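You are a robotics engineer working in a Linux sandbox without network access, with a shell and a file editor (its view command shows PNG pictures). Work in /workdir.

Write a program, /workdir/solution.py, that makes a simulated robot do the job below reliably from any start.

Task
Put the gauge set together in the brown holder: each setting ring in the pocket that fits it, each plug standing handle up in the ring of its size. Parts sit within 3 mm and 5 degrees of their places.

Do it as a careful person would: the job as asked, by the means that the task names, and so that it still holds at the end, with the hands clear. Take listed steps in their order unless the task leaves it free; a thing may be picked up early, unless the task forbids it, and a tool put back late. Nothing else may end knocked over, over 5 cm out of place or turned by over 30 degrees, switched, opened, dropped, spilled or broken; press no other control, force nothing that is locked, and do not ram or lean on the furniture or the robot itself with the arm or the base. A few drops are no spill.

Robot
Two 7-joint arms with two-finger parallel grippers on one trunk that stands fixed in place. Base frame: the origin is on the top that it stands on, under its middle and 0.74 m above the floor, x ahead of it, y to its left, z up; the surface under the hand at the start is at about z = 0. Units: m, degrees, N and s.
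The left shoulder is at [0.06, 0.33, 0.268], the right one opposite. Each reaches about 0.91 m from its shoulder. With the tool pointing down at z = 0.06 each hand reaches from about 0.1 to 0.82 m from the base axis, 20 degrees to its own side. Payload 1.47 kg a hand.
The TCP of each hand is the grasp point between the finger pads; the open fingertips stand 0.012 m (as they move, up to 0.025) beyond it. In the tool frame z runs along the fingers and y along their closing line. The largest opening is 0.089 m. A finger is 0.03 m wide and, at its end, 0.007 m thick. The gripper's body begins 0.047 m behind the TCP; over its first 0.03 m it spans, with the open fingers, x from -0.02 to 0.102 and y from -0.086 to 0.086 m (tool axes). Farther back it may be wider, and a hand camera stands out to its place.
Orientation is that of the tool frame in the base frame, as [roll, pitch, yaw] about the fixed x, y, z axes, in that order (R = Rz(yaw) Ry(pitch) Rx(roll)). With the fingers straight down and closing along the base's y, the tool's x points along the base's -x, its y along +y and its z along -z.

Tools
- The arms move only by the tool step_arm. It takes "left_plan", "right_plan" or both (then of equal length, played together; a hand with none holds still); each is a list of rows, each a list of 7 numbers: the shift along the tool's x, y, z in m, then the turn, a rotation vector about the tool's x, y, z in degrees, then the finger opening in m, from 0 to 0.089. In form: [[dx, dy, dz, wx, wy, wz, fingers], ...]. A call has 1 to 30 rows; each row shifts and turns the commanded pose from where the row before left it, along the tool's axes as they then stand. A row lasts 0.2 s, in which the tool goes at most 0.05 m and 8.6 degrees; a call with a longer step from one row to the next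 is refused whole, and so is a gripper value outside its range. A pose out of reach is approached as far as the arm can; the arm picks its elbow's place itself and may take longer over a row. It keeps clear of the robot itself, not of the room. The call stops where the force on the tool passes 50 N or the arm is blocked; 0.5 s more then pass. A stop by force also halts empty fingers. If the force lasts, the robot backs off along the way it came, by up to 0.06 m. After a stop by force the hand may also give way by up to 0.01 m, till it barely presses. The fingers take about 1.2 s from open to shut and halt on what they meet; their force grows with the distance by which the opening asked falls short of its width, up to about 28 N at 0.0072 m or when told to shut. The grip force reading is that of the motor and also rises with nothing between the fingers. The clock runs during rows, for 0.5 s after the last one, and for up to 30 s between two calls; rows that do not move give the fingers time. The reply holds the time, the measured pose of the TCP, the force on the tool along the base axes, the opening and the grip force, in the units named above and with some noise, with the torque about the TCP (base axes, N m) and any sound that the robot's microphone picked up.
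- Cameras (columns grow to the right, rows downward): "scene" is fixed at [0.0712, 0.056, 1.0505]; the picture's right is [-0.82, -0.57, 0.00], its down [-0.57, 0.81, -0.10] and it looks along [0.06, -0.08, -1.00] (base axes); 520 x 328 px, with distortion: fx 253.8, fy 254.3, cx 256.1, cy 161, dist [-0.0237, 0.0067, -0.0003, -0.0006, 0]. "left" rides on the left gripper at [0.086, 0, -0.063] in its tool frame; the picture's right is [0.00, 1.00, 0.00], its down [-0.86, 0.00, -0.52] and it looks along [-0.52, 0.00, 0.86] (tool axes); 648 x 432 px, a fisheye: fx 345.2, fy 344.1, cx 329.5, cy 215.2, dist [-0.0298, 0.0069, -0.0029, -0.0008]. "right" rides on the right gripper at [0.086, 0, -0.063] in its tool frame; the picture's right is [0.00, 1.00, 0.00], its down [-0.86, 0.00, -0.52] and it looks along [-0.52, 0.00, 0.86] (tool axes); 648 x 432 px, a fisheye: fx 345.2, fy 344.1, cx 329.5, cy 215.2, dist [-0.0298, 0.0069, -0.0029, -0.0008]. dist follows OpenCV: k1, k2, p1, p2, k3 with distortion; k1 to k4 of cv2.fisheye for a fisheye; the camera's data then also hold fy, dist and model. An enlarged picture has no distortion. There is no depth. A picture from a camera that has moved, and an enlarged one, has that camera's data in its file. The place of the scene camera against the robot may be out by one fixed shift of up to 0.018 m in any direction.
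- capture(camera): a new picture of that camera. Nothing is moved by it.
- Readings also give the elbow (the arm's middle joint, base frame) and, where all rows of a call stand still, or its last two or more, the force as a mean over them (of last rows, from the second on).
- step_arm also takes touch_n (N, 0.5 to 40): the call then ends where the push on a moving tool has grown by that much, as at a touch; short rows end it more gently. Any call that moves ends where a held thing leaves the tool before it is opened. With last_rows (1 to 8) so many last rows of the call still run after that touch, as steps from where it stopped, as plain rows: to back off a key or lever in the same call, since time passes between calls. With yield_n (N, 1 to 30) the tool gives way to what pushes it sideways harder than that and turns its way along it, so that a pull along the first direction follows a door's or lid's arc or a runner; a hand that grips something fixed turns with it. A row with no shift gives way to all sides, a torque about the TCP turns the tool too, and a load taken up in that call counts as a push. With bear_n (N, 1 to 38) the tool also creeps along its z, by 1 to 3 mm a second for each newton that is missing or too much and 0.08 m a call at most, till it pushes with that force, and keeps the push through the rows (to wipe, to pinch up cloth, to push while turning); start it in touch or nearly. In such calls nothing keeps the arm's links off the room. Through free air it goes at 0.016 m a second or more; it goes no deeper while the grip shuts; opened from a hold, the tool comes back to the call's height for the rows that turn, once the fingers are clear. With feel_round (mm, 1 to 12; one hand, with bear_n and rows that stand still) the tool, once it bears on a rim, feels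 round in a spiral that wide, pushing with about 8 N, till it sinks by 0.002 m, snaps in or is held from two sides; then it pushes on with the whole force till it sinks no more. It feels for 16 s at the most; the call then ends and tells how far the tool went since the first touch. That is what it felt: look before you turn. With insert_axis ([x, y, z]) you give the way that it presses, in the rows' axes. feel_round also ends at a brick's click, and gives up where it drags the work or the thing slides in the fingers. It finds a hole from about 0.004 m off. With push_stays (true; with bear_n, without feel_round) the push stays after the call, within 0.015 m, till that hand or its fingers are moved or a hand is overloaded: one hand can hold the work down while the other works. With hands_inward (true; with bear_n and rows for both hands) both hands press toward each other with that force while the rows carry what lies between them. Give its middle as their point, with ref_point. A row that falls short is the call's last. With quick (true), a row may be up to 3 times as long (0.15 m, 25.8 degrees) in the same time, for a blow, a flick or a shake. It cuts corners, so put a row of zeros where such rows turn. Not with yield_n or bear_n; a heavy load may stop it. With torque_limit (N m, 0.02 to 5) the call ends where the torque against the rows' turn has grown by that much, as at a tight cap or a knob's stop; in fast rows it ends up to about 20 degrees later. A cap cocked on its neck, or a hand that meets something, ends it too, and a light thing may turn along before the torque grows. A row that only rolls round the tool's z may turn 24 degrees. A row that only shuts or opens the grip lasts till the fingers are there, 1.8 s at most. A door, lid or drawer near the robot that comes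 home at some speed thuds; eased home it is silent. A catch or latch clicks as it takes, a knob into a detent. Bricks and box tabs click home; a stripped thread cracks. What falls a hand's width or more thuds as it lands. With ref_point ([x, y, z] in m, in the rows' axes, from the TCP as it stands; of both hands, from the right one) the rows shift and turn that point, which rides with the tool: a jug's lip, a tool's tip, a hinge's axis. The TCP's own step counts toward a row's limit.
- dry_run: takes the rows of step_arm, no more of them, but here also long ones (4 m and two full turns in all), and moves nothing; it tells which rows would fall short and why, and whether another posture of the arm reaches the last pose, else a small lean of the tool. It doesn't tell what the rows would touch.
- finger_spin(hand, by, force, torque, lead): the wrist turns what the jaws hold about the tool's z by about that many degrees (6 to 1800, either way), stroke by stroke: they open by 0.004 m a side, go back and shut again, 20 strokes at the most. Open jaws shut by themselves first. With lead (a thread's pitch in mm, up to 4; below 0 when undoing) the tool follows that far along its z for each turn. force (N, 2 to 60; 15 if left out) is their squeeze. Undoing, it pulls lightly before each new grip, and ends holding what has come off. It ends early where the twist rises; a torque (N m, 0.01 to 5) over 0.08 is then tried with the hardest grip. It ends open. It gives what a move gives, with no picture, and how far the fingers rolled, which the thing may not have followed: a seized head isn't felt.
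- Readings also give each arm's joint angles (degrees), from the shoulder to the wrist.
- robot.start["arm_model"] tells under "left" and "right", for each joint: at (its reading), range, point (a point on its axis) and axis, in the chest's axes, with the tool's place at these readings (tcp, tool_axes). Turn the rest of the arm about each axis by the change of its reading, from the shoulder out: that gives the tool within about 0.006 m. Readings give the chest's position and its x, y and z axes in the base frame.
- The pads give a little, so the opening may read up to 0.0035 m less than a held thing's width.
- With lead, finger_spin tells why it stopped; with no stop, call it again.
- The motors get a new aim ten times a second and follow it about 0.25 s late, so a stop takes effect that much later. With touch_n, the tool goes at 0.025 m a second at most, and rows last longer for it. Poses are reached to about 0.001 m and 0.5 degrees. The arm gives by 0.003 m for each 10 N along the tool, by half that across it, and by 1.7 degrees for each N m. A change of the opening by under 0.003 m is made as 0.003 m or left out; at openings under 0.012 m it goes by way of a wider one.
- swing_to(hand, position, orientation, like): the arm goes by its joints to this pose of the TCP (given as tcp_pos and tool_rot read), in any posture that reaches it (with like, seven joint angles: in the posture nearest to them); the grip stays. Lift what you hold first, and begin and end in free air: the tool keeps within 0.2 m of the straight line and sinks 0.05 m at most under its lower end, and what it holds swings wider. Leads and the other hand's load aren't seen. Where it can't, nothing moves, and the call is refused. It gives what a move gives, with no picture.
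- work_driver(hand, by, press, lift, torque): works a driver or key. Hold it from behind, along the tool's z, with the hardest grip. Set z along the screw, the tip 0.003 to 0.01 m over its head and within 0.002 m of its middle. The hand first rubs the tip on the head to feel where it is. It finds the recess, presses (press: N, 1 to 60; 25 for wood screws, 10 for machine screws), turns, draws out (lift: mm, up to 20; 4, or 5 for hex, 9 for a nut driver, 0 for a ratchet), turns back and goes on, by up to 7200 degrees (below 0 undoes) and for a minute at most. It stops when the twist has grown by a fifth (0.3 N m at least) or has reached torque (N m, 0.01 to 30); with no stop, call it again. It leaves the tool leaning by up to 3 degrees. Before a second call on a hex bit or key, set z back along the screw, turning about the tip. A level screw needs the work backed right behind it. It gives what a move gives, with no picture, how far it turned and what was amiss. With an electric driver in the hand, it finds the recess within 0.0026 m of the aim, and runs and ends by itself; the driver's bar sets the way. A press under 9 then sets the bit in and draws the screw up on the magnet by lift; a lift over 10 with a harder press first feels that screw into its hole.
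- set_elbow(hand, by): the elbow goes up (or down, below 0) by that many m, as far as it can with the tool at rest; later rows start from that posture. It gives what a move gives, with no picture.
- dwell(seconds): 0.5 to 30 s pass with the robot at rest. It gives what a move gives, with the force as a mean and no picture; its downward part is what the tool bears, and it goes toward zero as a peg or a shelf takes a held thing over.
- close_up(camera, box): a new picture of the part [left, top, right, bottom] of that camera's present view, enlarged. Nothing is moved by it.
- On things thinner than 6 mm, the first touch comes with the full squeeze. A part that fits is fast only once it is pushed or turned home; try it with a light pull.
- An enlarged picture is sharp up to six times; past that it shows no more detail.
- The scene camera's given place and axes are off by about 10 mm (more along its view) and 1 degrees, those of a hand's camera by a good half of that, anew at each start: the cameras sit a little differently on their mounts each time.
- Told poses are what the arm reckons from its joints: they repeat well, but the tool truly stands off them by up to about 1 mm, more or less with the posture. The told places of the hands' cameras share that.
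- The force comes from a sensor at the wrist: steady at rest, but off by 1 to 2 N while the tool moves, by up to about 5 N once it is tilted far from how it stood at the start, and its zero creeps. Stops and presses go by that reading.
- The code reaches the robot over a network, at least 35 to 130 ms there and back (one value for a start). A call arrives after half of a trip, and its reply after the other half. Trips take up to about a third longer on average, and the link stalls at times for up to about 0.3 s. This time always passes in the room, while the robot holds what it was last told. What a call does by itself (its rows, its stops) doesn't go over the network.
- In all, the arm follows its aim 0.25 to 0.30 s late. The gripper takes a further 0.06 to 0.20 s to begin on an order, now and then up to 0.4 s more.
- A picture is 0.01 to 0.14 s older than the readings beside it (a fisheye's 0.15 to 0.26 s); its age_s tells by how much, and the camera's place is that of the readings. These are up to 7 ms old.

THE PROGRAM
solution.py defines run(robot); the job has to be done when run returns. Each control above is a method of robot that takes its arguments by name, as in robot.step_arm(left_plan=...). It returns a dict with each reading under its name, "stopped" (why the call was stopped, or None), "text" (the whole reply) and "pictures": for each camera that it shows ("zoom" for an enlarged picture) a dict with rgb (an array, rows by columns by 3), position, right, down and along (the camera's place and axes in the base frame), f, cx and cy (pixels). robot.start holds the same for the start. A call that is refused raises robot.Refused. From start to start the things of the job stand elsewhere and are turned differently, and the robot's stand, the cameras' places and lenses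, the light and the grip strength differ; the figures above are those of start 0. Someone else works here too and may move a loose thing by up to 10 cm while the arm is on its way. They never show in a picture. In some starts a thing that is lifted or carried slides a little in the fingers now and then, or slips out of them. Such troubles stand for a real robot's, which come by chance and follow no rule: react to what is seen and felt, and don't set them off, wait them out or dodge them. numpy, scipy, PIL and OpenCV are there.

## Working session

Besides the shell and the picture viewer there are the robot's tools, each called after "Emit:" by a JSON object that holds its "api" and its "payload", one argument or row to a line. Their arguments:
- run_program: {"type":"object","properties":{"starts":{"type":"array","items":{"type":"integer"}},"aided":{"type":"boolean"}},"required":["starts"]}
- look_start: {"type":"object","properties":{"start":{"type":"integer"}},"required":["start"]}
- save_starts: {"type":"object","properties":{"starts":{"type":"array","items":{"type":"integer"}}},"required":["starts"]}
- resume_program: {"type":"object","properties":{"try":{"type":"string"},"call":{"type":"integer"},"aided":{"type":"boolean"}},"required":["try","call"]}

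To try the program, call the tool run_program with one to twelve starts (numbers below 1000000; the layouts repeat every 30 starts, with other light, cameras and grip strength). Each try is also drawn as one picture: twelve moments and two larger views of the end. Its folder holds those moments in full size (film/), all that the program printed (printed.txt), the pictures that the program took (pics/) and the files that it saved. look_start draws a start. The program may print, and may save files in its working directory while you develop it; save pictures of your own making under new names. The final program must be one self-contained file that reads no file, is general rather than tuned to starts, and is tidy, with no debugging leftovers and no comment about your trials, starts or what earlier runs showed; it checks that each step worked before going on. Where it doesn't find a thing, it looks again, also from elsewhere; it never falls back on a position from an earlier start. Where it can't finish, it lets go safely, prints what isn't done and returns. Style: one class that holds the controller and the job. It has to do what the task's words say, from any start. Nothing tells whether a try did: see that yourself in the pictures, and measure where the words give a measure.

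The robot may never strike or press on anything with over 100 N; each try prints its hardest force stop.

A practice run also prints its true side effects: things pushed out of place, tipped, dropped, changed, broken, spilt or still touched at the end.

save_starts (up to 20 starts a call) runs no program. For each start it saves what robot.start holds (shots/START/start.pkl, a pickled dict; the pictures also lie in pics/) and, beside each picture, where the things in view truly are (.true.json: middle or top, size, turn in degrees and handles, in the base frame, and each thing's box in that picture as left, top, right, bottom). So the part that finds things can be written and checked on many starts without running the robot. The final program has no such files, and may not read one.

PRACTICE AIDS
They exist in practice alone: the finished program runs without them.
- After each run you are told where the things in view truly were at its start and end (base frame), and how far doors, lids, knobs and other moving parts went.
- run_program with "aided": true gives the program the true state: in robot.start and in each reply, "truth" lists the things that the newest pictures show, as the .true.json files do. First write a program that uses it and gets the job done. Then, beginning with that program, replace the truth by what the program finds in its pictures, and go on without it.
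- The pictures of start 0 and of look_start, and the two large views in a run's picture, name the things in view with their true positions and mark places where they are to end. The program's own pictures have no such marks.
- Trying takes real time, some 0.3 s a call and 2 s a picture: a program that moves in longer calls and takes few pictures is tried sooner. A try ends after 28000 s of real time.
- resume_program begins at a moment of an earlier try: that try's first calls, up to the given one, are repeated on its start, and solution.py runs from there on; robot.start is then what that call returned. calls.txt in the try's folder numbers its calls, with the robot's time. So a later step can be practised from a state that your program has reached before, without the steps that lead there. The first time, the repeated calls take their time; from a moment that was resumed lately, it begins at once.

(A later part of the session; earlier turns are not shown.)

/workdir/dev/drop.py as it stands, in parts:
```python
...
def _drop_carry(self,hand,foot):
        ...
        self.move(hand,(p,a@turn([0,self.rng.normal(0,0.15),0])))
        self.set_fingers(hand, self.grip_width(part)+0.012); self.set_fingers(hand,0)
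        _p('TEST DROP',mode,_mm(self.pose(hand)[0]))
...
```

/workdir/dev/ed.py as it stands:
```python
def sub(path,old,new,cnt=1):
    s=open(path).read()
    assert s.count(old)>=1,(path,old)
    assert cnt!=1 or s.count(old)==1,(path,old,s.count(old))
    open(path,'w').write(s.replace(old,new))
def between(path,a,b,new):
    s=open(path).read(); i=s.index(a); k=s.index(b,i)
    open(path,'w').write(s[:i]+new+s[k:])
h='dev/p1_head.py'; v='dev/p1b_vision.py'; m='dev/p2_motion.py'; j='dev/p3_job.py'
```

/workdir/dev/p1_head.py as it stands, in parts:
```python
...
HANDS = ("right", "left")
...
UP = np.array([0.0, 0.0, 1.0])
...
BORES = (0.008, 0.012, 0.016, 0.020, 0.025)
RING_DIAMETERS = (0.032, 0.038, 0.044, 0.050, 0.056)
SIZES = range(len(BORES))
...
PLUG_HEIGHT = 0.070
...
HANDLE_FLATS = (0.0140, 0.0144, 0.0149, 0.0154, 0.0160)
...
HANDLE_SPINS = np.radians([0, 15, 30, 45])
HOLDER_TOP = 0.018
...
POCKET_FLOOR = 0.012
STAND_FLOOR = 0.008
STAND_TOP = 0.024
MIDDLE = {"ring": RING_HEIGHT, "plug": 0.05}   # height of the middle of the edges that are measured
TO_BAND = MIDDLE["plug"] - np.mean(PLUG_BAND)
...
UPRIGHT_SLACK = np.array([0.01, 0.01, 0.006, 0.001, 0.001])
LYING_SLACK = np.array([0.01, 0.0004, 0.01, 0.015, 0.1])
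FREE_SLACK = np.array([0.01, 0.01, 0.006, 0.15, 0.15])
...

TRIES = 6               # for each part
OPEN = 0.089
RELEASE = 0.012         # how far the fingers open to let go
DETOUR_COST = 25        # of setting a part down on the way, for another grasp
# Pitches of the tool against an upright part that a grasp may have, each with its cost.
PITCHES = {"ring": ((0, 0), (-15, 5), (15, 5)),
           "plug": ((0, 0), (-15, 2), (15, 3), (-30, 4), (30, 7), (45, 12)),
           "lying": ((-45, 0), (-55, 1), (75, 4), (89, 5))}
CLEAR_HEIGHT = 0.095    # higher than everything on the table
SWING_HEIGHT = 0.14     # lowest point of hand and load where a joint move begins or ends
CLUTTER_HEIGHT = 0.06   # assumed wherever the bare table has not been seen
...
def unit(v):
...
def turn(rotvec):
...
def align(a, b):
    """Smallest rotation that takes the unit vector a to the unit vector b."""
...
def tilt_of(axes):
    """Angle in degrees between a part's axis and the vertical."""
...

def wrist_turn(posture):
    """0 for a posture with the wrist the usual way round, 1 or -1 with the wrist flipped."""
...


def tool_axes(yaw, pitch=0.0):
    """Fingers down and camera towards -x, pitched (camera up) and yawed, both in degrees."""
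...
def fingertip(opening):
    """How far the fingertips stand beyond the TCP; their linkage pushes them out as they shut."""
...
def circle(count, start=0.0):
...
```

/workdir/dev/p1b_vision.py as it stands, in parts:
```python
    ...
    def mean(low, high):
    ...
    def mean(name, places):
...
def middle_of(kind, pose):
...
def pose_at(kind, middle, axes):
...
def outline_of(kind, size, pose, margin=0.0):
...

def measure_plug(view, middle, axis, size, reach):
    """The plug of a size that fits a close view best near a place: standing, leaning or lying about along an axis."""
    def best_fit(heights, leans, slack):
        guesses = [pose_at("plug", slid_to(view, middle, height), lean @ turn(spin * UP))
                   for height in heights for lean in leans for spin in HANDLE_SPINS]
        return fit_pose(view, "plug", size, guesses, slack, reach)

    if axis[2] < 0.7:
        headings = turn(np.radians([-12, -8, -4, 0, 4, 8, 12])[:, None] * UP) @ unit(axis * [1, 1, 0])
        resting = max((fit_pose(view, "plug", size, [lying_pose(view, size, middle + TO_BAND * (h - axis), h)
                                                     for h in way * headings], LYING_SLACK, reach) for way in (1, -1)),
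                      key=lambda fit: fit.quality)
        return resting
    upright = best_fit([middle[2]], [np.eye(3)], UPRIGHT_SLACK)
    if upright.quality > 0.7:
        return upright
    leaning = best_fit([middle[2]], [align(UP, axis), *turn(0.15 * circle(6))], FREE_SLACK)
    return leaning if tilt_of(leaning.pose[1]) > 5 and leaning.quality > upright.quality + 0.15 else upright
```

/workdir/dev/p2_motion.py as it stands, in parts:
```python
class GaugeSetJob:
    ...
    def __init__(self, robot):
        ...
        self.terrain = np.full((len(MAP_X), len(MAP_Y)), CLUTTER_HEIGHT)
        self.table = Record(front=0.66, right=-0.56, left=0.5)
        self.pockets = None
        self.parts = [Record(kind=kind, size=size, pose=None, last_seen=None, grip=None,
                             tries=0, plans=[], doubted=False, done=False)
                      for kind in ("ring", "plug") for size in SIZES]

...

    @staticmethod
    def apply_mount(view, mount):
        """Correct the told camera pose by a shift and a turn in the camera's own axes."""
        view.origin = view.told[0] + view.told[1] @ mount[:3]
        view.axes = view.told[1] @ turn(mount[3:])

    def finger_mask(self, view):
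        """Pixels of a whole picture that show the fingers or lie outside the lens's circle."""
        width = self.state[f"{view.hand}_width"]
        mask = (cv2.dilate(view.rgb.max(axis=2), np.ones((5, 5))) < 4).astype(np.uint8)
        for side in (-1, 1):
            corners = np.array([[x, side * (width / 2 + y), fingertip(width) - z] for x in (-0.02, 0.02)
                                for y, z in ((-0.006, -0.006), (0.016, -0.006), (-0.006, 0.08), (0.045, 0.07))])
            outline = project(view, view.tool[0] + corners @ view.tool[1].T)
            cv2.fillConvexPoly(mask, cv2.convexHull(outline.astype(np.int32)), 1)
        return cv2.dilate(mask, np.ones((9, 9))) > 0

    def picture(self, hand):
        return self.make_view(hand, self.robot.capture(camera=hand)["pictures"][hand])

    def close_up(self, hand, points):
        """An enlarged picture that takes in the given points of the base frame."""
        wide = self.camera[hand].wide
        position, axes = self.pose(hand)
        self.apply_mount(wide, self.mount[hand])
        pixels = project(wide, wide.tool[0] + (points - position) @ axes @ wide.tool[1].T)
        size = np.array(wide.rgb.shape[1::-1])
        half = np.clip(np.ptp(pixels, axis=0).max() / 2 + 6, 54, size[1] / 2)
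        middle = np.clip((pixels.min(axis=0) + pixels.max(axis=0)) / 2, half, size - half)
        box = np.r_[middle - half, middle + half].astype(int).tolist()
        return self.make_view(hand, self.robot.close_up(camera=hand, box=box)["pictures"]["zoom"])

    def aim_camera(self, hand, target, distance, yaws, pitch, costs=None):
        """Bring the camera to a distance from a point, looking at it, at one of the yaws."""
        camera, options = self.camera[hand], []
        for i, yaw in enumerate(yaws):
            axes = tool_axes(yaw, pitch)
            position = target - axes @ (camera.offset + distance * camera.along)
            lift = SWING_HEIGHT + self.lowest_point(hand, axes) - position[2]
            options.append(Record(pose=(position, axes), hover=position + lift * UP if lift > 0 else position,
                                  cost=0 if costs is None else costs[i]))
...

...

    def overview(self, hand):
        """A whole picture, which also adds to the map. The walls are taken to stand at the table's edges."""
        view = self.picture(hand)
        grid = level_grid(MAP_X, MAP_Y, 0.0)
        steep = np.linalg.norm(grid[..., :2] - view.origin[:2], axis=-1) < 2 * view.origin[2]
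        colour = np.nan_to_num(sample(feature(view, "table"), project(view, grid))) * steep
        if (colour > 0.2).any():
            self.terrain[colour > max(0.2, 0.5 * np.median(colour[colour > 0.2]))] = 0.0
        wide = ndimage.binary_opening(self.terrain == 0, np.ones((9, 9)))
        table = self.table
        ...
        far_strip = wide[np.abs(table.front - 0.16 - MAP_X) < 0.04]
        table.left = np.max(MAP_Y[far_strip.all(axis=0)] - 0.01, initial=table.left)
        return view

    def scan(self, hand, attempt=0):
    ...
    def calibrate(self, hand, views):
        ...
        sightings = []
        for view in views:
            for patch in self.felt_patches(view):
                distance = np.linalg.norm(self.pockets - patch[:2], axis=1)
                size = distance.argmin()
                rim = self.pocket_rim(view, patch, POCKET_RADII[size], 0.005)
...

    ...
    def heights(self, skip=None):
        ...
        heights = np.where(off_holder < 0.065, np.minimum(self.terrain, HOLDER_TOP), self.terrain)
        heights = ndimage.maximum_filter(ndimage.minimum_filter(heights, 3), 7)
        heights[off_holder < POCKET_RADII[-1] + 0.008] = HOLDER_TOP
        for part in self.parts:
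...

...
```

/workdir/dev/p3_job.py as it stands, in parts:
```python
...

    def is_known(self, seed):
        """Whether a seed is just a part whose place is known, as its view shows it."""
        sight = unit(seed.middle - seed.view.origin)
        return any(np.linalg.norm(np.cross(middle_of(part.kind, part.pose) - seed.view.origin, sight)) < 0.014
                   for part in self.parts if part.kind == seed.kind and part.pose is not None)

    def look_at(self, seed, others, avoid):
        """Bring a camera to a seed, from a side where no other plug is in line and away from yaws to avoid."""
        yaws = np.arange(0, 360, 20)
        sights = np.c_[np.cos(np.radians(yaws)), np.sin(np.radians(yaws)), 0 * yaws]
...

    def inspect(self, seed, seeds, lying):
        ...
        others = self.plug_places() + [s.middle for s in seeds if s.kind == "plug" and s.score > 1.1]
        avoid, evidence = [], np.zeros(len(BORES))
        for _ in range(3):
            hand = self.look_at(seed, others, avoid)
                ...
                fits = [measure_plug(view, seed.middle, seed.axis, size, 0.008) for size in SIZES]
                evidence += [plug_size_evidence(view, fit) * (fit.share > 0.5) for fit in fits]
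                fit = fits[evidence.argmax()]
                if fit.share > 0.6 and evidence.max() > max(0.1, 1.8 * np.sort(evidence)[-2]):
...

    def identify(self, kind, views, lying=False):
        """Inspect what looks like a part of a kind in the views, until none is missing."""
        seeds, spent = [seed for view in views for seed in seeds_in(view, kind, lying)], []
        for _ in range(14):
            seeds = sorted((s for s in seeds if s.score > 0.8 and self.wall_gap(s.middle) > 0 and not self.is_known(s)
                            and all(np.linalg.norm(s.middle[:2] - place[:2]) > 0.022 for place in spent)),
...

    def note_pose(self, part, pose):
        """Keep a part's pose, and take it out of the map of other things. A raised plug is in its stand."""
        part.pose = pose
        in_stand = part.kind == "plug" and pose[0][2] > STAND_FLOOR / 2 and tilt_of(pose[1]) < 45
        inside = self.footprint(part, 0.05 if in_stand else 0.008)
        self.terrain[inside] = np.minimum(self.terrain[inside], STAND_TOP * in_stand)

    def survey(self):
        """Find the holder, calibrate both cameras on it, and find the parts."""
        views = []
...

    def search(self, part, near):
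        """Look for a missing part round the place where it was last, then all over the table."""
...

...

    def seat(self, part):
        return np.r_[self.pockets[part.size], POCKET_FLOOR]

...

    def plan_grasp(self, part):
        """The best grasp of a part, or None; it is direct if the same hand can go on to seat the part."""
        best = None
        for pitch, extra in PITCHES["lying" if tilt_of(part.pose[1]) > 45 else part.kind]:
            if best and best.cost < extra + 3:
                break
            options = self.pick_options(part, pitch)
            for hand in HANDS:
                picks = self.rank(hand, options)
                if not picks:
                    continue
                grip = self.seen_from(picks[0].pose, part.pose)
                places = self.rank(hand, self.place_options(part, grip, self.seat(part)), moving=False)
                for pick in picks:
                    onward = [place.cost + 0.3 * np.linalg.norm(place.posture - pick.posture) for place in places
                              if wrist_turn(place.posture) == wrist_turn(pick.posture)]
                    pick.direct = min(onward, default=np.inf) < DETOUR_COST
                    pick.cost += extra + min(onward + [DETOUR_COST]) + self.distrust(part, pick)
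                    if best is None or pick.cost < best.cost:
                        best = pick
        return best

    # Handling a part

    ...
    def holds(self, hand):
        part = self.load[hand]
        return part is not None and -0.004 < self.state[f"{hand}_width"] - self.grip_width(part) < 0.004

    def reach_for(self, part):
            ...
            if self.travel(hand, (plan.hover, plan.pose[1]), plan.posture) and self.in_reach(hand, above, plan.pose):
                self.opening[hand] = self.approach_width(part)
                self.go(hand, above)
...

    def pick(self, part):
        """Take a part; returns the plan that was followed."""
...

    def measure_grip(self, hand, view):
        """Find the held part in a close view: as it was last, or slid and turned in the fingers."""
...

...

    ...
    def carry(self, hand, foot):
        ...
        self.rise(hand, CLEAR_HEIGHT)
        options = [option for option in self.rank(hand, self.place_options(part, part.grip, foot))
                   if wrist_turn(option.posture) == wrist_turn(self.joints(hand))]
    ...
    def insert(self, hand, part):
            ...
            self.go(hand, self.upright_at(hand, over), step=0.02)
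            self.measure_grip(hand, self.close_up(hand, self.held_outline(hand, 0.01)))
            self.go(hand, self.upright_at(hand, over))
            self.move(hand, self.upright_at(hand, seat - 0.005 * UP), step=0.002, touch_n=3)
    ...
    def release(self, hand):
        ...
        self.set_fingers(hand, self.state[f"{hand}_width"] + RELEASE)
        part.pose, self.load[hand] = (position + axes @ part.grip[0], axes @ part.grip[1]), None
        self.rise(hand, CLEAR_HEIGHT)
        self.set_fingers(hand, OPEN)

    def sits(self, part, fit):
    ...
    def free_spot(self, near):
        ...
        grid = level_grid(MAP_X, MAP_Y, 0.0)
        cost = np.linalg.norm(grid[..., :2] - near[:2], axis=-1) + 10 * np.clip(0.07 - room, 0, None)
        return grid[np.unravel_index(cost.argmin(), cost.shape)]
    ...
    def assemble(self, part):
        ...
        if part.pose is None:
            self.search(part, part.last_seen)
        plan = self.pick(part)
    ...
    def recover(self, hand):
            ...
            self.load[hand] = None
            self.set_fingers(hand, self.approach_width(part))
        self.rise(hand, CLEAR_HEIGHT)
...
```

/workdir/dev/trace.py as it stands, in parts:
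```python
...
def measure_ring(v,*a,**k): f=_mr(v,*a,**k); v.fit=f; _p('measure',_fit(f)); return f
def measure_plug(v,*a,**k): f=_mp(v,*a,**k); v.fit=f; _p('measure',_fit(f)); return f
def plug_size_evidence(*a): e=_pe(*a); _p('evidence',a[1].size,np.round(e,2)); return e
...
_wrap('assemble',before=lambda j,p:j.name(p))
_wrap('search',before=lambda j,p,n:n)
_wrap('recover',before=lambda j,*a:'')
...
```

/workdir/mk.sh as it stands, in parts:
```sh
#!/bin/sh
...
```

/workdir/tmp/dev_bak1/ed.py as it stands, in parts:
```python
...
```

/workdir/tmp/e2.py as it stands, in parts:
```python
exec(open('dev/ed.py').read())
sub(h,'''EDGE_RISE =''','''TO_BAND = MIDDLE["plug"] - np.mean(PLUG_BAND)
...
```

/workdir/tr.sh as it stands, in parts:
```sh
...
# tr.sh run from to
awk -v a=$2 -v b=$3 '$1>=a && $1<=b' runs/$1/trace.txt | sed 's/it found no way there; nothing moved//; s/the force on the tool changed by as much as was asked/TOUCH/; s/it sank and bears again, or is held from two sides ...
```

```bash
cd /workdir && cat > tmp/e3.py <<'E'
exec(open('dev/ed.py').read())
s=open(v).read(); i=s.index('def measure_plug')
open(v,'w').write(s[:i]+'''def measure_plug(view, middle, axis, size, reach):
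    """The plug of a size that fits a close view best near a place: standing, leaning or lying about along an axis."""
    def best_fit(heights, leans, slack):
        guesses = [pose_at("plug", slid_to(view, middle, height), lean @ turn(spin * UP))
                   for height in heights for lean in leans for spin in HANDLE_SPINS]
        return fit_pose(view, "plug", size, guesses, slack, reach)

    if axis[2] > 0.7:
        usual = best_fit([middle[2]], [np.eye(3)], UPRIGHT_SLACK)
        if usual.quality > 0.75:
            return usual
        raised = best_fit(MIDDLE["plug"] + np.array([0, 0.015, 0.028]), [np.eye(3)], UPRIGHT_SLACK)
        usual = raised if raised.quality > usual.quality + 0.05 else usual
        other = best_fit([middle_of("plug", usual.pose)[2]], [align(UP, axis), *turn(0.15 * circle(6))], FREE_SLACK)
        return other if tilt_of(other.pose[1]) > 5 and other.quality > usual.quality + 0.15 else usual
    headings = turn(np.radians(np.arange(-12, 13, 4))[:, None] * UP) @ unit(axis * [1, 1, 0])
    usual = max((fit_pose(view, "plug", size, [lying_pose(view, size, middle + TO_BAND * (heading - axis), heading)
                                               for heading in way * headings], LYING_SLACK, reach) for way in (1, -1)),
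                key=lambda fit: fit.quality)
    if usual.quality > 0.8:
        return usual
    middle, axes = middle_of("plug", usual.pose), usual.pose[1]
    other = best_fit([0.012, 0.024, 0.036], [axes @ turn([slope, 0, 0]) for slope in (-0.5, -0.25, 0, 0.25, 0.5)], FREE_SLACK)
    return other if other.quality > usual.quality + 0.15 else usual
''')

# constants
sub(h,'TRIES = 6               # for each part','TRIES = 10              # for each part')
sub(h,'''DETOUR_COST = 25        # of setting a part down on the way, for another grasp
''','''DETOUR_COST = 25        # of setting a part down on the way, for another grasp
# Ways to fit the fingers round a part: room to open beyond its width, shift along the pads, cost.
APPROACHES = ((0.026, 0.0, 0), (0.013, 0.0, 2), (0.013, 0.008, 4), (0.013, -0.008, 4))
''')

# terrain
sub(m,'''        self.table = Record(front''','''        self.overviews = []
        self.table = Record(front''')
sub(m,'''last_seen=None, grip=None,
                             tries''','''last_seen=None, grasp=None, grip=None,
                             tries''')
sub(m,'''    def overview(self, hand):
        """A whole picture, which also adds to the map. The walls are taken to stand at the table's edges."""
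        view = self.picture(hand)
        grid''','''    def overview(self, hand):
        """A whole picture, which also adds to the map."""
        self.overviews.append(self.picture(hand))
        self.chart(self.overviews[-1])
        return self.overviews[-1]

    def chart(self, view):
        """Mark where a view shows the bare table. The walls are taken to stand at its edges."""
        grid''')
sub(m,'''initial=table.left)
        return view
''','''initial=table.left)
''')
sub(m,'''        for view in views:
            self.apply_mount(view, self.mount[hand])

''','''        self.terrain[:] = CLUTTER_HEIGHT
        for view in self.overviews:
            self.apply_mount(view, self.mount[view.hand])
            self.chart(view)

''')
sub(m,'''        heights = ndimage.maximum_filter(ndimage.minimum_filter(heights, 3), 7)
''','''        heights = ndimage.grey_opening(heights, 3)
''')

# finding
between(j,'    def is_known','    def look_at','''    def is_known(self, seed):
        """Whether a seed is just a part whose place is known, as its view shows it."""
        back = TO_BAND * (seed.kind == "plug")
        sight = unit(seed.middle - back * seed.axis - seed.view.origin)
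        marks = [middle_of(part.kind, part.pose) - back * part.pose[1][:, 2]
                 for part in self.parts if part.kind == seed.kind and part.pose is not None]
        return any(np.linalg.norm(np.cross(mark - seed.view.origin, sight)) < 0.014 for mark in marks)

''')
sub(j,'''        avoid, evidence = [], np.zeros(len(BORES))
''','''        likely = np.array([1.0 if self.part(seed.kind, size).pose is None else 0.3 for size in SIZES])
        avoid, evidence = [], np.zeros(len(BORES))
''')
sub(j,'''                evidence += [plug_size_evidence(view, fit) * (fit.share > 0.5) for fit in fits]
''','''                shown = np.array([plug_size_evidence(view, fit) * (fit.share > 0.5) for fit in fits])
                if seed.axis[2] < 0.7:   # highlights on a lying head look like the flanks of a thinner one
                    shown[:np.flatnonzero(shown >= 0.3 * shown.max())[-1]] = 0
                evidence += likely * shown
''')
sub(j,'''    def identify(self, kind, views, lying=False):
        """Inspect what looks like a part of a kind in the views, until none is missing."""''','''    def identify(self, kind, views, least=0.8, lying=False):
        """Inspect the seeds of a kind in the views, down to a least score, until no such part is missing."""''')
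sub(j,'s.score > 0.8 and self.wall_gap','s.score > least and self.wall_gap')
between(j,'    def note_pose','    def survey','''    def note_pose(self, part, pose):
        """Keep a part's pose; its first place is taken out of the map of other things. A raised plug is in its stand."""
        part.pose = pose
        if part.last_seen is None:
            in_stand = part.kind == "plug" and pose[0][2] > STAND_FLOOR / 2
            inside = self.footprint(part, 0.05 if in_stand else 0.008)
            self.terrain[inside] = np.minimum(self.terrain[inside], STAND_TOP * in_stand)

''')
between(j,'    def search','    def seat','''    def lookouts(self, near):
        """Sets of views, each with the least score of a seed worth a look: round a place, then all over the table."""
        avoid = []
        for attempt, least in enumerate((1.1, 0.8, 0.8)):
            for _ in range(0 if near is None else 2):
                hand = self.look_at(Record(kind="ring", middle=np.r_[near[:2], 0.12]), [], avoid)
                if hand:
                    yield [self.overview(hand)], least
            for hand in HANDS[::-1] if near is not None and near[1] > 0.07 else HANDS:
                yield self.scan(hand, attempt), least

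    def search(self, part):
        for views, least in self.lookouts(part.last_seen):
            self.identify(part.kind, views, least, lying=True)
            if part.pose is not None:
                return
        raise RuntimeError("it was not found")

    # Planning grasps

''')
sub(j,'self.search(part, part.last_seen)','self.search(part)')

between(j,'''    @staticmethod
    def grip_width''','''    @staticmethod
    def seen_from''','''    @staticmethod
    def grasps(part):
        """Groups of grasps of a part, cheapest first. With those that are not for standing it up, a lying plug is shifted."""
        axes, plug, lying = part.pose[1], part.kind == "plug", tilt_of(part.pose[1]) > 45
        width = HANDLE_FLATS[part.size] if plug else RING_DIAMETERS[part.size]
        lean = align(UP, axes[:, 2])
        for pitch, cost in PITCHES["lying" if lying else part.kind]:
            first = np.sign(pitch) * lean[2] if lying else axes[:, 0] @ lean
            group = []
            for step in range(1 if lying else 24):
                tool = lean @ tool_axes(yaw_of(first) + 15 * step, pitch)
                awkward = (0, 3, 6, 3)[step % 4] * plug + 30 * abs(tool[2, 1])
                group.append(Record(axes=tool, along=0.055, width=width, stands=True, cost=cost + awkward))
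            yield group
        holds = ((0, 0.055, width), (0, 0.012, BORES[part.size]), (90, PLUG_HEIGHT / 2, PLUG_HEIGHT))
        for pitch, cost in PITCHES["shifted"] if lying else ():
            yield [Record(axes=tool_axes(yaw_of(axes[:, 2]) + yaw + back, pitch), along=along, width=across,
                          stands=False, cost=cost) for yaw, along, across in holds for back in (0, 180)]

    @staticmethod
    def grasp_pose(part, grasp):
        """Where the tool takes a part, with the fingertips clear of what it rests on or will be set into."""
        foot, axis, axes = part.pose[0], part.pose[1][:, 2], grasp.axes
        if part.kind == "ring":
            tips = foot + (HOLDER_TOP - POCKET_FLOOR + 0.0017 + 0.015 * abs(axis @ axes[:, 0])) * axis
        else:
            point = foot + grasp.along * axis
            tips = point + 0.015 * axes[:, 2]
            if tilt_of(part.pose[1]) > 45:
                tips[2] = max(point[2] - 0.009, 0.002) + 0.015 * abs(axes[2, 0])
        return tips + grasp.aside * np.cross(axes[:, 1], UP) - fingertip(grasp.width) * axes[:, 2], axes

    def appraise(self, part, options):
        """Give options a hover point, and make them dearer the closer the hand comes to other things."""
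        heights = self.heights(part)
        maps = [ndimage.maximum_filter(heights, size) for size in (1, 3, 5, 9)]
        for option in options:
            position, axes = option.pose
            placed = position + self.hand_points(option.opening) @ axes.T
            option.cost += np.dot([np.clip(self.overlap(m, placed).max() / 0.004, 0, 1) for m in maps], (22, 8, 3, 1.5))
            lift = SWING_HEIGHT - min(placed[:, 2].min(), part.pose[0][2] if part.pose else POCKET_FLOOR)
            option.hover = position + lift * UP - max(lift - 0.07, 0) * axes[:, 2] * [1, 1, 0]
            for arm in self.arms.values():
                away = (option.hover - arm.points[0]) * [1, 1, 0]
                option.hover += max(0.2 - np.linalg.norm(away), 0) * unit(unit(away) + [0.7, 0, 0])
        return options

    def pick_options(self, part, grasps):
        """Options for rank(): each grasp with its cheapest approach."""
        options = [Record(**{**vars(grasp), "cost": grasp.cost + cost}, opening=min(grasp.width + room, OPEN), aside=aside)
                   for grasp in grasps for room, aside, cost in APPROACHES]
        for option in options:
            option.pose = self.grasp_pose(part, option)
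        self.appraise(part, options)
        return [min(options[i:i + len(APPROACHES)], key=lambda option: option.cost)
                for i in range(0, len(options), len(APPROACHES))]

    def place_options(self, part, grasp, grip, foot):
        """Options for rank(): ways to stand a part upright on a spot, given its pose in the tool's frame."""
        level = align(tool_axes(0) @ grip[1][:, 2], UP) @ tool_axes(0)
        orientations = [turn(yaw * UP) @ level for yaw in np.radians(np.arange(0, 360, 15))]
        return self.appraise(part, [Record(pose=(foot - axes @ grip[0], axes), opening=grasp.width + RELEASE, cost=0)
                                    for axes in orientations])

''')
between(j,'    def plan_grasp','    # Handling a part','''    def plan_grasp(self, part):
        """The best grasp of a part, or None; it is direct if the same hand can go on to seat the part."""
        best = None
        for grasps in self.grasps(part):
            if best and best.cost < min(grasp.cost for grasp in grasps) + 3:
                break
            options = self.pick_options(part, grasps)
            for hand in HANDS:
                picks, places = self.rank(hand, options), []
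                if picks and picks[0].stands:
                    grip = self.seen_from(picks[0].pose, part.pose)
                    places = self.rank(hand, self.place_options(part, picks[0], grip, self.seat(part)), moving=False)
                for pick in picks:
                    onward = [place.cost + 0.3 * np.linalg.norm(place.posture - pick.posture) for place in places
                              if wrist_turn(place.posture) == wrist_turn(pick.posture)]
                    pick.direct = min(onward, default=np.inf) < DETOUR_COST
                    pick.cost += min(onward + [DETOUR_COST]) + self.distrust(part, pick)
                    if best is None or pick.cost < best.cost:
                        best = pick
        return best

''')
sub(h,'''           "lying": ((-45, 0), (-55, 1), (75, 4), (89, 5))}''','''           "lying": ((-45, 0), (-55, 1), (-70, 3), (75, 4), (89, 5)),
           "shifted": ((0, 6), (-15, 8), (15, 8), (-30, 12))}''')
sub(h,'''def wrist_turn''','''def yaw_of(direction):
    return np.degrees(np.arctan2(direction[1], direction[0]))


def wrist_turn''')
sub(j,"self.state[f\"{hand}_width\"] - self.grip_width(part) < 0.004","self.state[f\"{hand}_width\"] - part.grasp.width < 0.004")
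sub(j,'self.opening[hand] = self.approach_width(part)','self.opening[hand] = plan.opening')
between(j,'    def pick(self, part)','    def measure_grip','''    def feel_down(self, hand, goal):
        """Go gently to a grasp; a touch just short of it comes from what the part rests on."""
        if self.move(hand, goal, step=0.005, touch_n=4):
            position, axes = self.pose(hand)
            if np.linalg.norm(position - goal[0]) > 0.006:
                raise RuntimeError("a finger met something on the way down")
            self.go(hand, (position + 0.0015 * UP, axes))

    def pick(self, part):
        """Take a part; returns the plan that was followed. A plug that is only shifted counts as upright as it lies."""
        plan = part.grasp = self.reach_for(part)
        hand = plan.hand
        self.remeasure(hand, part)
        goal = self.grasp_pose(part, plan)
        self.go(hand, self.lifted(hand, goal, CLEAR_HEIGHT))
        self.feel_down(hand, goal)
        self.remeasure(hand, part)
        goal = self.grasp_pose(part, plan)
        if np.linalg.norm(goal[0] - self.pose(hand)[0]) > 0.001:
            self.feel_down(hand, goal)
        outline = outline_of(part.kind, part.size, part.pose)
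        stance = part.pose if plan.stands else (np.r_[outline[:, :2].mean(axis=0), outline[:, 2].min()], np.eye(3))
        self.load[hand], part.grip = part, self.seen_from(self.pose(hand), stance)
        self.set_fingers(hand, 0.0)
        if not self.holds(hand):
            raise RuntimeError("the fingers did not close on it")
        part.pose = None
        return plan

''')
sub(j,'self.place_options(part, part.grip, foot))','self.place_options(part, part.grasp, part.grip, foot))')
sub(j,'''axes @ part.grip[1]), None
        self.rise''','''axes @ part.grip[1]), None
        if not part.grasp.stands:
            self.lose(part, part.pose[0])
        self.rise''')
sub(j,'''        self.measure_grip(hand, self.close_up(hand, self.held_outline(hand, 0.01)))
        self.go(hand, self.upright_at(hand, spot + 0.02''','''        if self.load[hand].grasp.stands:
            self.measure_grip(hand, self.close_up(hand, self.held_outline(hand, 0.01)))
        self.go(hand, self.upright_at(hand, spot + 0.02''')
sub(j,'self.set_fingers(hand, self.approach_width(part))','self.set_fingers(hand, part.grasp.opening)')
sub(j,'np.clip(0.07 - room','np.clip(0.08 - room')
sub('dev/drop.py','self.grip_width(part)+0.012','part.grasp.width+0.012')
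sub('dev/trace.py',"_wrap('search',before=lambda j,p,n:n)","_wrap('search',before=lambda j,p:p.last_seen)\n_wrap('plan_grasp',after=lambda j,r,p:r and f\"{r.hand} cost {r.cost:.1f} direct {r.direct} stands {r.stands} w {r.width:.3f} open {r.opening:.3f} aside {r.aside} z {np.round(r.axes[:,2],2)} q {np.round(np.degrees(r.posture))}\")")
E
python3 tmp/e3.py && grep -n "grip_width\|approach_width\|options_at" dev/*.py; cat tmp/t15.py; python3 tmp/t33.py 015_start7 015_start12 | cut -c1-130 | grep -v "OK"
```

```text
import os; os.environ['OMP_NUM_THREADS']='1'; os.environ['OPENBLAS_NUM_THREADS']='1'
import sys; sys.path.insert(0,'dev')
from lib import *
ns=build(); globals().update(ns)
import time
from multiprocessing import Pool
def things(s):
    T={}
    for c in ('scene','left','right'):
        for t in json.load(open(f'shots/{s}/pics/000_{c}.true.json'))['things']: T[(t['name'],tuple(t['centre']))]=t
    return list(T.values())
def one(s):
    st=pickle.load(open(f'shots/{s}/start.pkl','rb')); j=GaugeSetJob(Record(start=st,Refused=Exception)); T=things(s)
    tub=[t['centre'] for t in T if 'tub' in t['name']]
    if tub: tub=tub[0]
    else:
        k=min([t['centre'] for t in T if 'inner link' in t['name']],key=lambda c:c[1]); tub=[k[0]+0.21,k[1]-0.375]
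    j.pockets=np.array([[tub[0]-0.325,tub[1]-0.010-d] for d in (0,.055,.116,.183,.256)]); j.terrain[:]=0
    j.table.right=tub[1]-0.74; j.table.front=tub[0]+0.165
    for t in T:
        if 'ring' in t['name']: p=j.part('ring',int(np.argmin(abs(np.array(RING_DIAMETERS)-t['size'][0])))); p.pose=(np.array(t['centre'])-[0,0,.009],np.eye(3))
        if 'plug' in t['name']:
            k={(16,14):0,(17,14):1,(17,16):2,(20,20):3,(25,25):4}[tuple(round(x*1000) for x in t['size'][:2])]
            j.part('plug',k).pose=(np.array(t['centre'])-[0,0,.035],turn(np.radians(t['yaw'])*UP))
    out=[]; t0=time.time()
    for p in j.parts:
        if p.pose is None: out.append('?'); continue
        pl=j.plan_grasp(p)
        if not pl: out.append('NONE'); continue
        b=pl; pitch=np.degrees(np.arcsin(b.pose[1][2,0]))
        out.append(f"{b.hand[0]}{b.cost:.0f}{'' if b.direct else 'S'}{'' if abs(pitch)<1 else '(%d)'%round(pitch)}{'F' if abs(b.posture[4])>1.6 else ''}")
        p.pose=(j.seat(p),np.eye(3))
    return f"{s:2d} "+' '.join(f'{o:9s}' for o in out)+f' {time.time()-t0:.0f}s'
with Pool(2) as P:
    for r in P.imap(one,range(30)): print(r,flush=True)
7 430 1.79 l 1 q0.83 [0.79 1.  ] err [-1.5 -0.7  0.1] tilt 90 E [0.29 0.29 0.01 0.01 0.  ] BAD 1.4s
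7 438 1.83 l 1 q0.91 [0.98 1.  ] err [-1.1  0.   0.1] tilt 90 E [0.2  0.15 0.02 0.   0.  ] BAD 0.9s
7 446 1.70 l 1 q0.96 [1. 1.] err [-2.2  0.2  0.2] tilt 90 E [0.37 0.19 0.02 0.01 0.01] BAD 0.8s
7 454 1.42 l 1 q0.86 [0.75 1.  ] err [-2.2  0.6  0.3] tilt 90 E [0.25 0.34 0.01 0.01 0.  ] ok 0.4s
7 462 1.66 u 1 q0.35 [0.58 0.  ] err [-3.  10.2 18.6] tilt 0 E [0.01 0.   0.01 0.02 0.01] BAD 0.9s
7 507 1.77 l 1 q0.93 [1. 1.] err [-1.1 -0.3  0.3] tilt 90 E [0.25 0.23 0.03 0.   0.  ] BAD 0.4s
7 554 1.82 l 1 q0.90 [0.95 1.  ] err [-1.1  0.1  0.1] tilt 90 E [0.22 0.13 0.01 0.   0.  ] BAD 0.8s
7 562 1.80 l 1 q0.83 [0.79 1.  ] err [-1.7 -0.5  0.1] tilt 90 E [0.28 0.26 0.01 0.01 0.  ] BAD 1.5s
7 570 1.67 l 1 q0.96 [1. 1.] err [-2.2  0.3  0.2] tilt 90 E [0.37 0.22 0.01 0.01 0.01] BAD 0.7s
7 578 1.35 l 1 q0.83 [0.67 1.  ] err [-2.2  0.5  0.3] tilt 90 E [0.3  0.36 0.01 0.01 0.01] ok 0.5s
7 690 1.40 l 2 q0.83 [0.88 1.  ] err [-1.8  0.9  0.1] tilt 91 E [0.23 0.   0.2  0.03 0.  ] BAD 1.1s
12 697 1.64 l 3 q0.90 [0.92 1.  ] err [-1.5  1.8 -0.5] tilt 93 E [0.06 0.04 0.05 0.03 0.01] BAD 0.3s
12 800 1.65 l 4 q0.53 [0.42 0.96] err [-0.9  3.4  0.5] tilt 95 E [0.04 0.01 0.02 0.03 0.  ] BAD 1.1s
```

```bash
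cd /workdir && python3 - <<'E'
exec(open('dev/ed.py').read())
sub(h,'(-55, 1), (-70, 3), ','(-55, 1), ')
E
time python3 tmp/t15.py
```

```text
 0 r0        r0        r0        l2        l1        r2        r1        r1        r1        r5F       7s
 1 l0        r1        r1        l1        r2        r2        r1        r1        r1        r1        6s
 2 r0        r0        r1        r1        r6(-15)   r1        r1        r0        r0        r1        10s
 3 l5F       r1        l0        l0        l3        r2        r1        r1        r3        l3(-15)   10s
 4 r0        l1        l0        l7F       l1        r2        r1        r1        r1        r5F       9s
 5 l0        l5F       l1        r5F       r5F       r2        r1        r2        r3(-15)   r3(-15)   10s
 6 l0        r0        l1        l1        r3        r2        r1        r1        r6F       r2        10s
 7 l0        l0        r1        l1        r2        r2        r1        r1        r1        r2        9s
 8 l0        r0        r1        l1        r7        r3        r1        r4        r1        r1        9s
 9 r0        r1        r1        l1        l1        r2        r1        r1        r1        r5F       9s
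10 r0        l1        l1        l2        l4        r6(-15)   r1        r5(-15)   l2        r4(-15)   11s
11 l1        r1        l1        l0        r5F       r3        r1        r2        r3        r5F       8s
12 l1        l1        r1        r1        r4        r2        r1        r1        r1        r2        9s
13 l0        r0        l1        r6(-15)   r2        r2        r1        r1        r1        r2        9s
14 l1        l1        l5F       r1        r1        r2        r1        r1        r1        r0        7s
15 l1        l1        l13F      l1        l1        r4        r2        l1        l0        r0        8s
16 r5        r1        r0        l1        r2        r2        r1        r1        r1        r1        7s
17 l0        r0        l1        l1        r2        r2        r1        r1        r1        r3        8s
18 l0        r1        l1        l1        r2        r2        r1        r1        r1        r1        8s
19 l1        r2        r0        l1        l1        r3        r1        r1        r0        r0        8s
20 l0        r0        r1        l2        l1        r2        r1        r1        r1        r2        8s
21 r1        r1        r3        r4        r2        r2        r1        r1        r2        r1        8s
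22 r1        r1        r1        r2        r2        r2        r1        r1        r2        r4        8s
23 l0        l1        r1        r0        r1        r2        r1        r0        r6(-15)   r1        9s
24 r5F       r1        l1        l1        r2        r2        r1        r0        r1        r2        8s
25 l2        r1        r0        l0        r6(-15)   r3        r1        r3        r0        r1        9s
26 r0        l1        r1        l5F       l6F       r2        r2        r1        r1        r5F       8s
27 l0        l1        r1        l1        l1        r2        r1        r1        r1        r12(-30)  10s
28 r1        l0        r1        l1        r2        r2        r1        r1        r1        r2        8s
29 r0        r1        r2        r6(-15)   r2        r2        r1        r1        r2        r1        9s
real	2m11.545s
user	4m9.585s
sys	0m1.722s
```

```bash
cd /workdir && sed -i "s/^DROP=.*/DROP=('plug','ring')/" dev/drop.py && ./mk.sh "dev/trace.py dev/drop.py"
```

```text
1599 solution.py
```

Emit:
{"api": "run_program", "payload": {
  "starts": [12,7],
  "aided": true
}}

```text
start 12: the program ran to its end; ended at 2710 s after 2310 calls; force stops 0; side effects: none; picture: runs/017_start12/film.png
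truly, at the start (base frame, m): setting ring middle [0.193, -0.245, 0.009], turned -5.0 degrees; setting plug middle [0.357, -0.464, 0.043], turned -96.0 degrees; setting ring middle [0.43, 0.188, 0.009], turned -137.0 degrees; setting plug middle [0.346, -0.563, 0.043], turned -96.0 degrees; setting ring middle [0.457, -0.164, 0.009], turned -87.0 degrees; setting plug middle [0.362, -0.418, 0.043], turned -96.0 degrees; setting ring middle [0.152, 0.046, 0.009], turned -27.0 degrees; setting plug middle [0.359, -0.302, 0.035], turned 60.0 degrees; setting ring middle [0.261, 0.187, 0.009], turned -103.0 degrees; setting plug middle [0.508, -0.311, 0.035], turned 88.0 degrees; inner link middle [0.39, 0.35, 0.015], turned -94.0 degrees; outer plate middle [0.315, 0.349, 0.022], turned -90.0 degrees; inner link middle [0.46, 0.41, 0.015], turned -88.0 degrees; outer plate middle [0.255, 0.349, 0.022], turned -90.0 degrees; stock tub middle [0.6, -0.025, 0.03], turned -87.0 degrees; plate rest middle [0.285, 0.405, 0.01], turned -90.0 degrees
truly, at the end (base frame, m): 
mm ring: it was not found.
Trouble with the 25 mm ring: it is no longer where it was.
Trouble with the 25 mm ring: it is no longer where it was.
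Trouble with the 25 mm ring: it is no longer where it was.
Trouble with the 8 mm plug: test drop.
Trouble with the 8 mm plug: it is no longer where it was.
Trouble with the 8 mm plug: it is no longer where it was.
Trouble with the 8 mm plug: it is no longer where it was.
Trouble with the 12 mm plug: test drop.
Trouble with the 12 mm plug: a finger met something on the way down.
Trouble with the 12 mm plug: it is no longer where it was.
Trouble with the 12 mm plug: it is no longer where it was.
Trouble with the 12 mm plug: a finger met something on the way down.
Trouble with the 12 mm plug: a finger met something on the way down.
Trouble with the 12 mm plug: a finger met something on the way down.
Trouble with the 12 mm plug: a finger met something on the way down.
Trouble with the 12 mm plug: a finger met something on the way down.
Trouble with the 12 mm plug: its ring does not seem to sit right.
Trouble with the 16 mm plug: test drop.
Trouble with the 16 mm plug: a finger met something on the way down.
Trouble with the 16 mm plug: a finger met something on the way down.
Trouble with the 16 mm plug: a finger met something on the way down.
Trouble with the 16 mm plug: a finger met something on the way down.
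Trouble with the 16 mm plug: a finger met something on the way down.
Trouble with the 16 mm plug: a finger met something on the way down.
Trouble with the 16 mm plug: a finger met something on the way down.
Trouble with the 16 mm plug: a finger met something on the way down.
Trouble with the 16 mm plug: a finger met something on the way down.
Trouble with the 20 mm plug: a finger met something on the way down.
Trouble with the 20 mm plug: a finger met something on the way down.
Trouble with the 20 mm plug: a finger met something on the way down.
Trouble with the 20 mm plug: a finger met something on the way down.
Trouble with the 20 mm plug: a finger met something on the way down.
Trouble with the 20 mm plug: a finger met something on the way down.
Trouble with the 20 mm plug: a finger met something on the way down.
Trouble with the 20 mm plug: a finger met something on the way down.
Trouble with the 20 mm plug: a finger met something on the way down.
Trouble with the 20 mm plug: a finger met something on the way down.
Not in place: the 25 mm ring, the 12 mm plug, the 16 mm plug, the 20 mm plug, the 25 mm plug.

start 7: the program ran to its end; ended at 1317 s after 1036 calls; force stops 0; side effects: none; picture: runs/017_start7/film.png
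truly, at the start (base frame, m): setting ring middle [0.143, -0.059, 0.009], turned -161.0 degrees; setting plug middle [0.351, -0.471, 0.043], turned -104.0 degrees; setting ring middle [0.425, -0.085, 0.009], turned 104.0 degrees; setting plug middle [0.327, -0.568, 0.043], turned -104.0 degrees; setting ring middle [0.412, -0.258, 0.009], turned 51.0 degrees; setting plug middle [0.362, -0.426, 0.043], turned -104.0 degrees; setting ring middle [0.387, -0.178, 0.009], turned 89.0 degrees; setting plug middle [0.543, -0.334, 0.035], turned 178.0 degrees; setting ring middle [0.231, 0.227, 0.009], turned -63.0 degrees; setting plug middle [0.566, -0.219, 0.035], turned 31.0 degrees; gauge stand middle [0.339, -0.519, 0.012], turned -104.0 degrees; stock tub middle [0.6, -0.025, 0.03], turned -87.0 degrees; inner link middle [0.39, 0.35, 0.015], turned -94.0 degrees; outer plate middle [0.315, 0.349, 0.022], turned -90.0 degrees; outer plate middle [0.255, 0.349, 0.022], turned -90.0 degrees
truly, at the end (base frame, m): setting ring middle [0.275, -0.036, 0.021], turned -146.0 degrees; setting plug middle [0.275, -0.036, 0.047], turned 164.0 degrees; setting ring middle [0.276, -0.091, 0.021], turned 71.0 degrees; setting plug middle [0.276, -0.091, 0.047], turned -15.0 degrees; setting ring middle [0.275, -0.151, 0.021], turned 40.0 degrees; setting plug middle [0.396, -0.031, 0.008], turned -61.0 degrees; setting ring middle [0.275, -0.219, 0.021], turned 56.0 degrees; setting plug middle [0.275, -0.219, 0.047], turned -26.0 degrees; setting ring middle [0.275, -0.292, 0.021], turned -98.0 degrees; setting plug middle [0.275, -0.292, 0.047], turned -36.0 degrees
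Trouble with the 8 mm ring: test drop.
Trouble with the 12 mm ring: the right hand did not arrive: stopped in row 5 (right hand): the held thing left the tool; the commanded pose is now the measured one.
Trouble with the 12 mm ring: it is no longer where it was.
Trouble with the 16 mm ring: test drop.
Trouble with the 16 mm ring: the right hand did not arrive: stopped in row 7 (right hand): the held thing left the tool; the commanded pose is now the measured one.
Trouble with the 20 mm ring: test drop.
Trouble with the 25 mm ring: test drop.
Trouble with the 8 mm plug: test drop.
Trouble with the 12 mm plug: test drop.
Trouble with the 16 mm plug: test drop.
Trouble with the 16 mm plug: a finger met something on the way down.
Trouble with the 16 mm plug: a finger met something on the way down.
Trouble with the 16 mm plug: a finger met something on the way down.
Trouble with the 16 mm plug: the right hand did not arrive: stopped in row 5 (right hand): the held thing left the tool; the commanded pose is now the measured one.
Trouble with the 16 mm plug: a finger met something on the way down.
Trouble with the 16 mm plug: a finger met something on the way down.
Trouble with the 16 mm plug: a finger met something on the way down.
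Trouble with the 16 mm plug: a finger met something on the way down.
Trouble with the 20 mm plug: test drop.
Trouble with the 25 mm plug: test drop.
Not in place: the 16 mm plug.
```

```bash
cd /workdir; grep -n "TEST DROP\|!!\|plan_grasp\| assemble\|TOUCH\|much as" runs/017_start7/trace.txt | sed 's/the force on the tool changed by as much as was asked/TOUCH/' | awk -F: '{$1="";print}' | cut -c1-200 | awk '$1>640 && $1<900'
```

```text
 654  814.0    plan_grasp -> right cost 0.6 direct True stands True w 0.014 open 0.040 aside 0.0 z [ 0. -0. -1.] q [-37. -20.  -4. 141.  -2.  59. -68.]
 674  839.4    step_arm right {'touch_n'  3} [275.6, -92.5, 77.9] F [0.3, -0.5, 0.9] w 0.0144  17 (right hand)  TOUCH [] 
 679  844.5  assemble the 16 mm plug
 679  844.5    plan_grasp -> right cost 0.5 direct True stands True w 0.015 open 0.041 aside 0.0 z [-0. -0. -1.] q [-19. -29.   1. 148.   1.  61. -94.]
 694  862.9    TEST DROP 0 [361.8, -426.4, 160.0]
 694  862.9    !! test drop
 695  864.8  assemble the 16 mm plug
 733  894.3    plan_grasp -> right cost 1.8 direct True stands True w 0.015 open 0.041 aside 0.0 z [ 0.4   0.64 -0.66] q [ -86.   -6.   27.  141.   45.   78. -142.]
 741  906.8    step_arm right {'touch_n'  4} [362.4, -474.3, 51.1] F [1.4, 0.3, 2.0] w 0.0413  17 (right hand)  TOUCH [] 
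 741  906.8    !! a finger met something on the way down
 743  908.6  assemble the 16 mm plug
 743  908.6    plan_grasp -> right cost 51.1 direct True stands True w 0.015 open 0.041 aside 0.0 z [ 0.32  0.49 -0.81] q [ -57.   17.   -2.  120. -144.  -65.   42.]
 754  928.3    step_arm right {'touch_n'  4} [379.8, -446.8, 50.1] F [1.6, 0.7, 1.5] w 0.0413  5 (right hand)  TOUCH [] 
 754  928.3    !! a finger met something on the way down
 756  930.0  assemble the 16 mm plug
 756  930.0    plan_grasp -> right cost 59.8 direct True stands True w 0.015 open 0.041 aside 0.0 z [ 0.31  0.64 -0.71] q [ -93.   -2.   34.  135.   38.   79. -142.]
 768  951.1    step_arm right {'touch_n'  4} [377.8, -453.8, 51.5] F [1.4, 0.2, 1.5] w 0.0413  5 (right hand)  TOUCH [] 
 768  951.1    !! a finger met something on the way down
 770  952.9  assemble the 16 mm plug
 770  952.9    plan_grasp -> right cost 68.0 direct False stands False w 0.070 open 0.089 aside 0.0 z [-0.  0. -1.] q [-66.  13.  50. 119. 167. -53.  19.]
 784  974.1      !! the right hand did not arrive  stopped in row 5 (right hand)  the held thing left the tool; the commanded pose is now the measured one
 784  974.1    !! the right hand did not arrive  stopped in row 5 (right hand)  the held thing left the tool; the commanded pose is now the measured one
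 785  976.6  assemble the 16 mm plug
 796  986.8    plan_grasp -> left cost 18.0 direct True stands True w 0.015 open 0.041 aside 0.0 z [-0.33 -0.66 -0.67] q [ 56.  56.   0.  56.  53.  54. -88.]
 807 1005.1    step_arm left {'touch_n'  4} [369.9, -425.6, 51.2] F [1.4, 0.1, 1.7] w 0.0406  5 (left hand)  TOUCH [] 
 807 1005.1    !! a finger met something on the way down
 809 1006.9  assemble the 16 mm plug
 809 1006.9    plan_grasp -> right cost 44.6 direct True stands True w 0.015 open 0.041 aside 0.0 z [ 0.29  0.65 -0.7 ] q [ -89.   -4.   29.  137.   38.   80. -144.]
 818 1024.0    step_arm right {'touch_n'  4} [349.4, -465.8, 51.6] F [1.7, 0.4, 2.4] w 0.0403  17 (right hand)  TOUCH [] 
 818 1024.0    !! a finger met something on the way down
 820 1025.7  assemble the 16 mm plug
 820 1025.7    plan_grasp -> right cost 58.7 direct True stands True w 0.015 open 0.041 aside 0.0 z [ 0.28  0.52 -0.81] q [ -56.   17.   -3.  121. -146.  -67.   39.]
 831 1044.6    step_arm right {'touch_n'  4} [363.2, -437.5, 52.4] F [1.5, 0.4, 1.8] w 0.0403  5 (right hand)  TOUCH [] 
 831 1044.6    !! a finger met something on the way down
 833 1046.4  assemble the 16 mm plug
 833 1046.4    plan_grasp -> right cost 67.9 direct True stands True w 0.015 open 0.041 aside 0.0 z [ 0.27  0.66 -0.7 ] q [ -91.   -2.   31.  135.   36.   81. -144.]
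 845 1067.2    step_arm right {'touch_n'  4} [348.3, -467.9, 51.6] F [1.9, 0.4, 2.4] w 0.0403  4 (right hand)  TOUCH [] 
 845 1067.2    !! a finger met something on the way down
 847 1069.0  assemble the 16 mm plug
 847 1069.0    plan_grasp -> right cost 65.7 direct False stands False w 0.070 open 0.089 aside 0.0 z [-0.  0. -1.] q [-85.  16.  74. 124. 161. -53.  29.]
 867 1100.6      step_arm right {'touch_n'  2} [395.2, -29.7, 19.1] F [0.9, -0.3, 0.9] w 0.0701  15 (right hand)  TOUCH [] 
 871 1105.5  assemble the 20 mm plug
 871 1105.5    plan_grasp -> right cost 1.2 direct True stands True w 0.015 open 0.041 aside 0.0 z [ 0. -0. -1.] q [  9.   4. -10. 116.   1.  60.   1.]
 889 1129.2    TEST DROP 1 [447.8, -277.3, 159.7]
 889 1129.2    !! test drop
 890 1131.1  assemble the 20 mm plug
```

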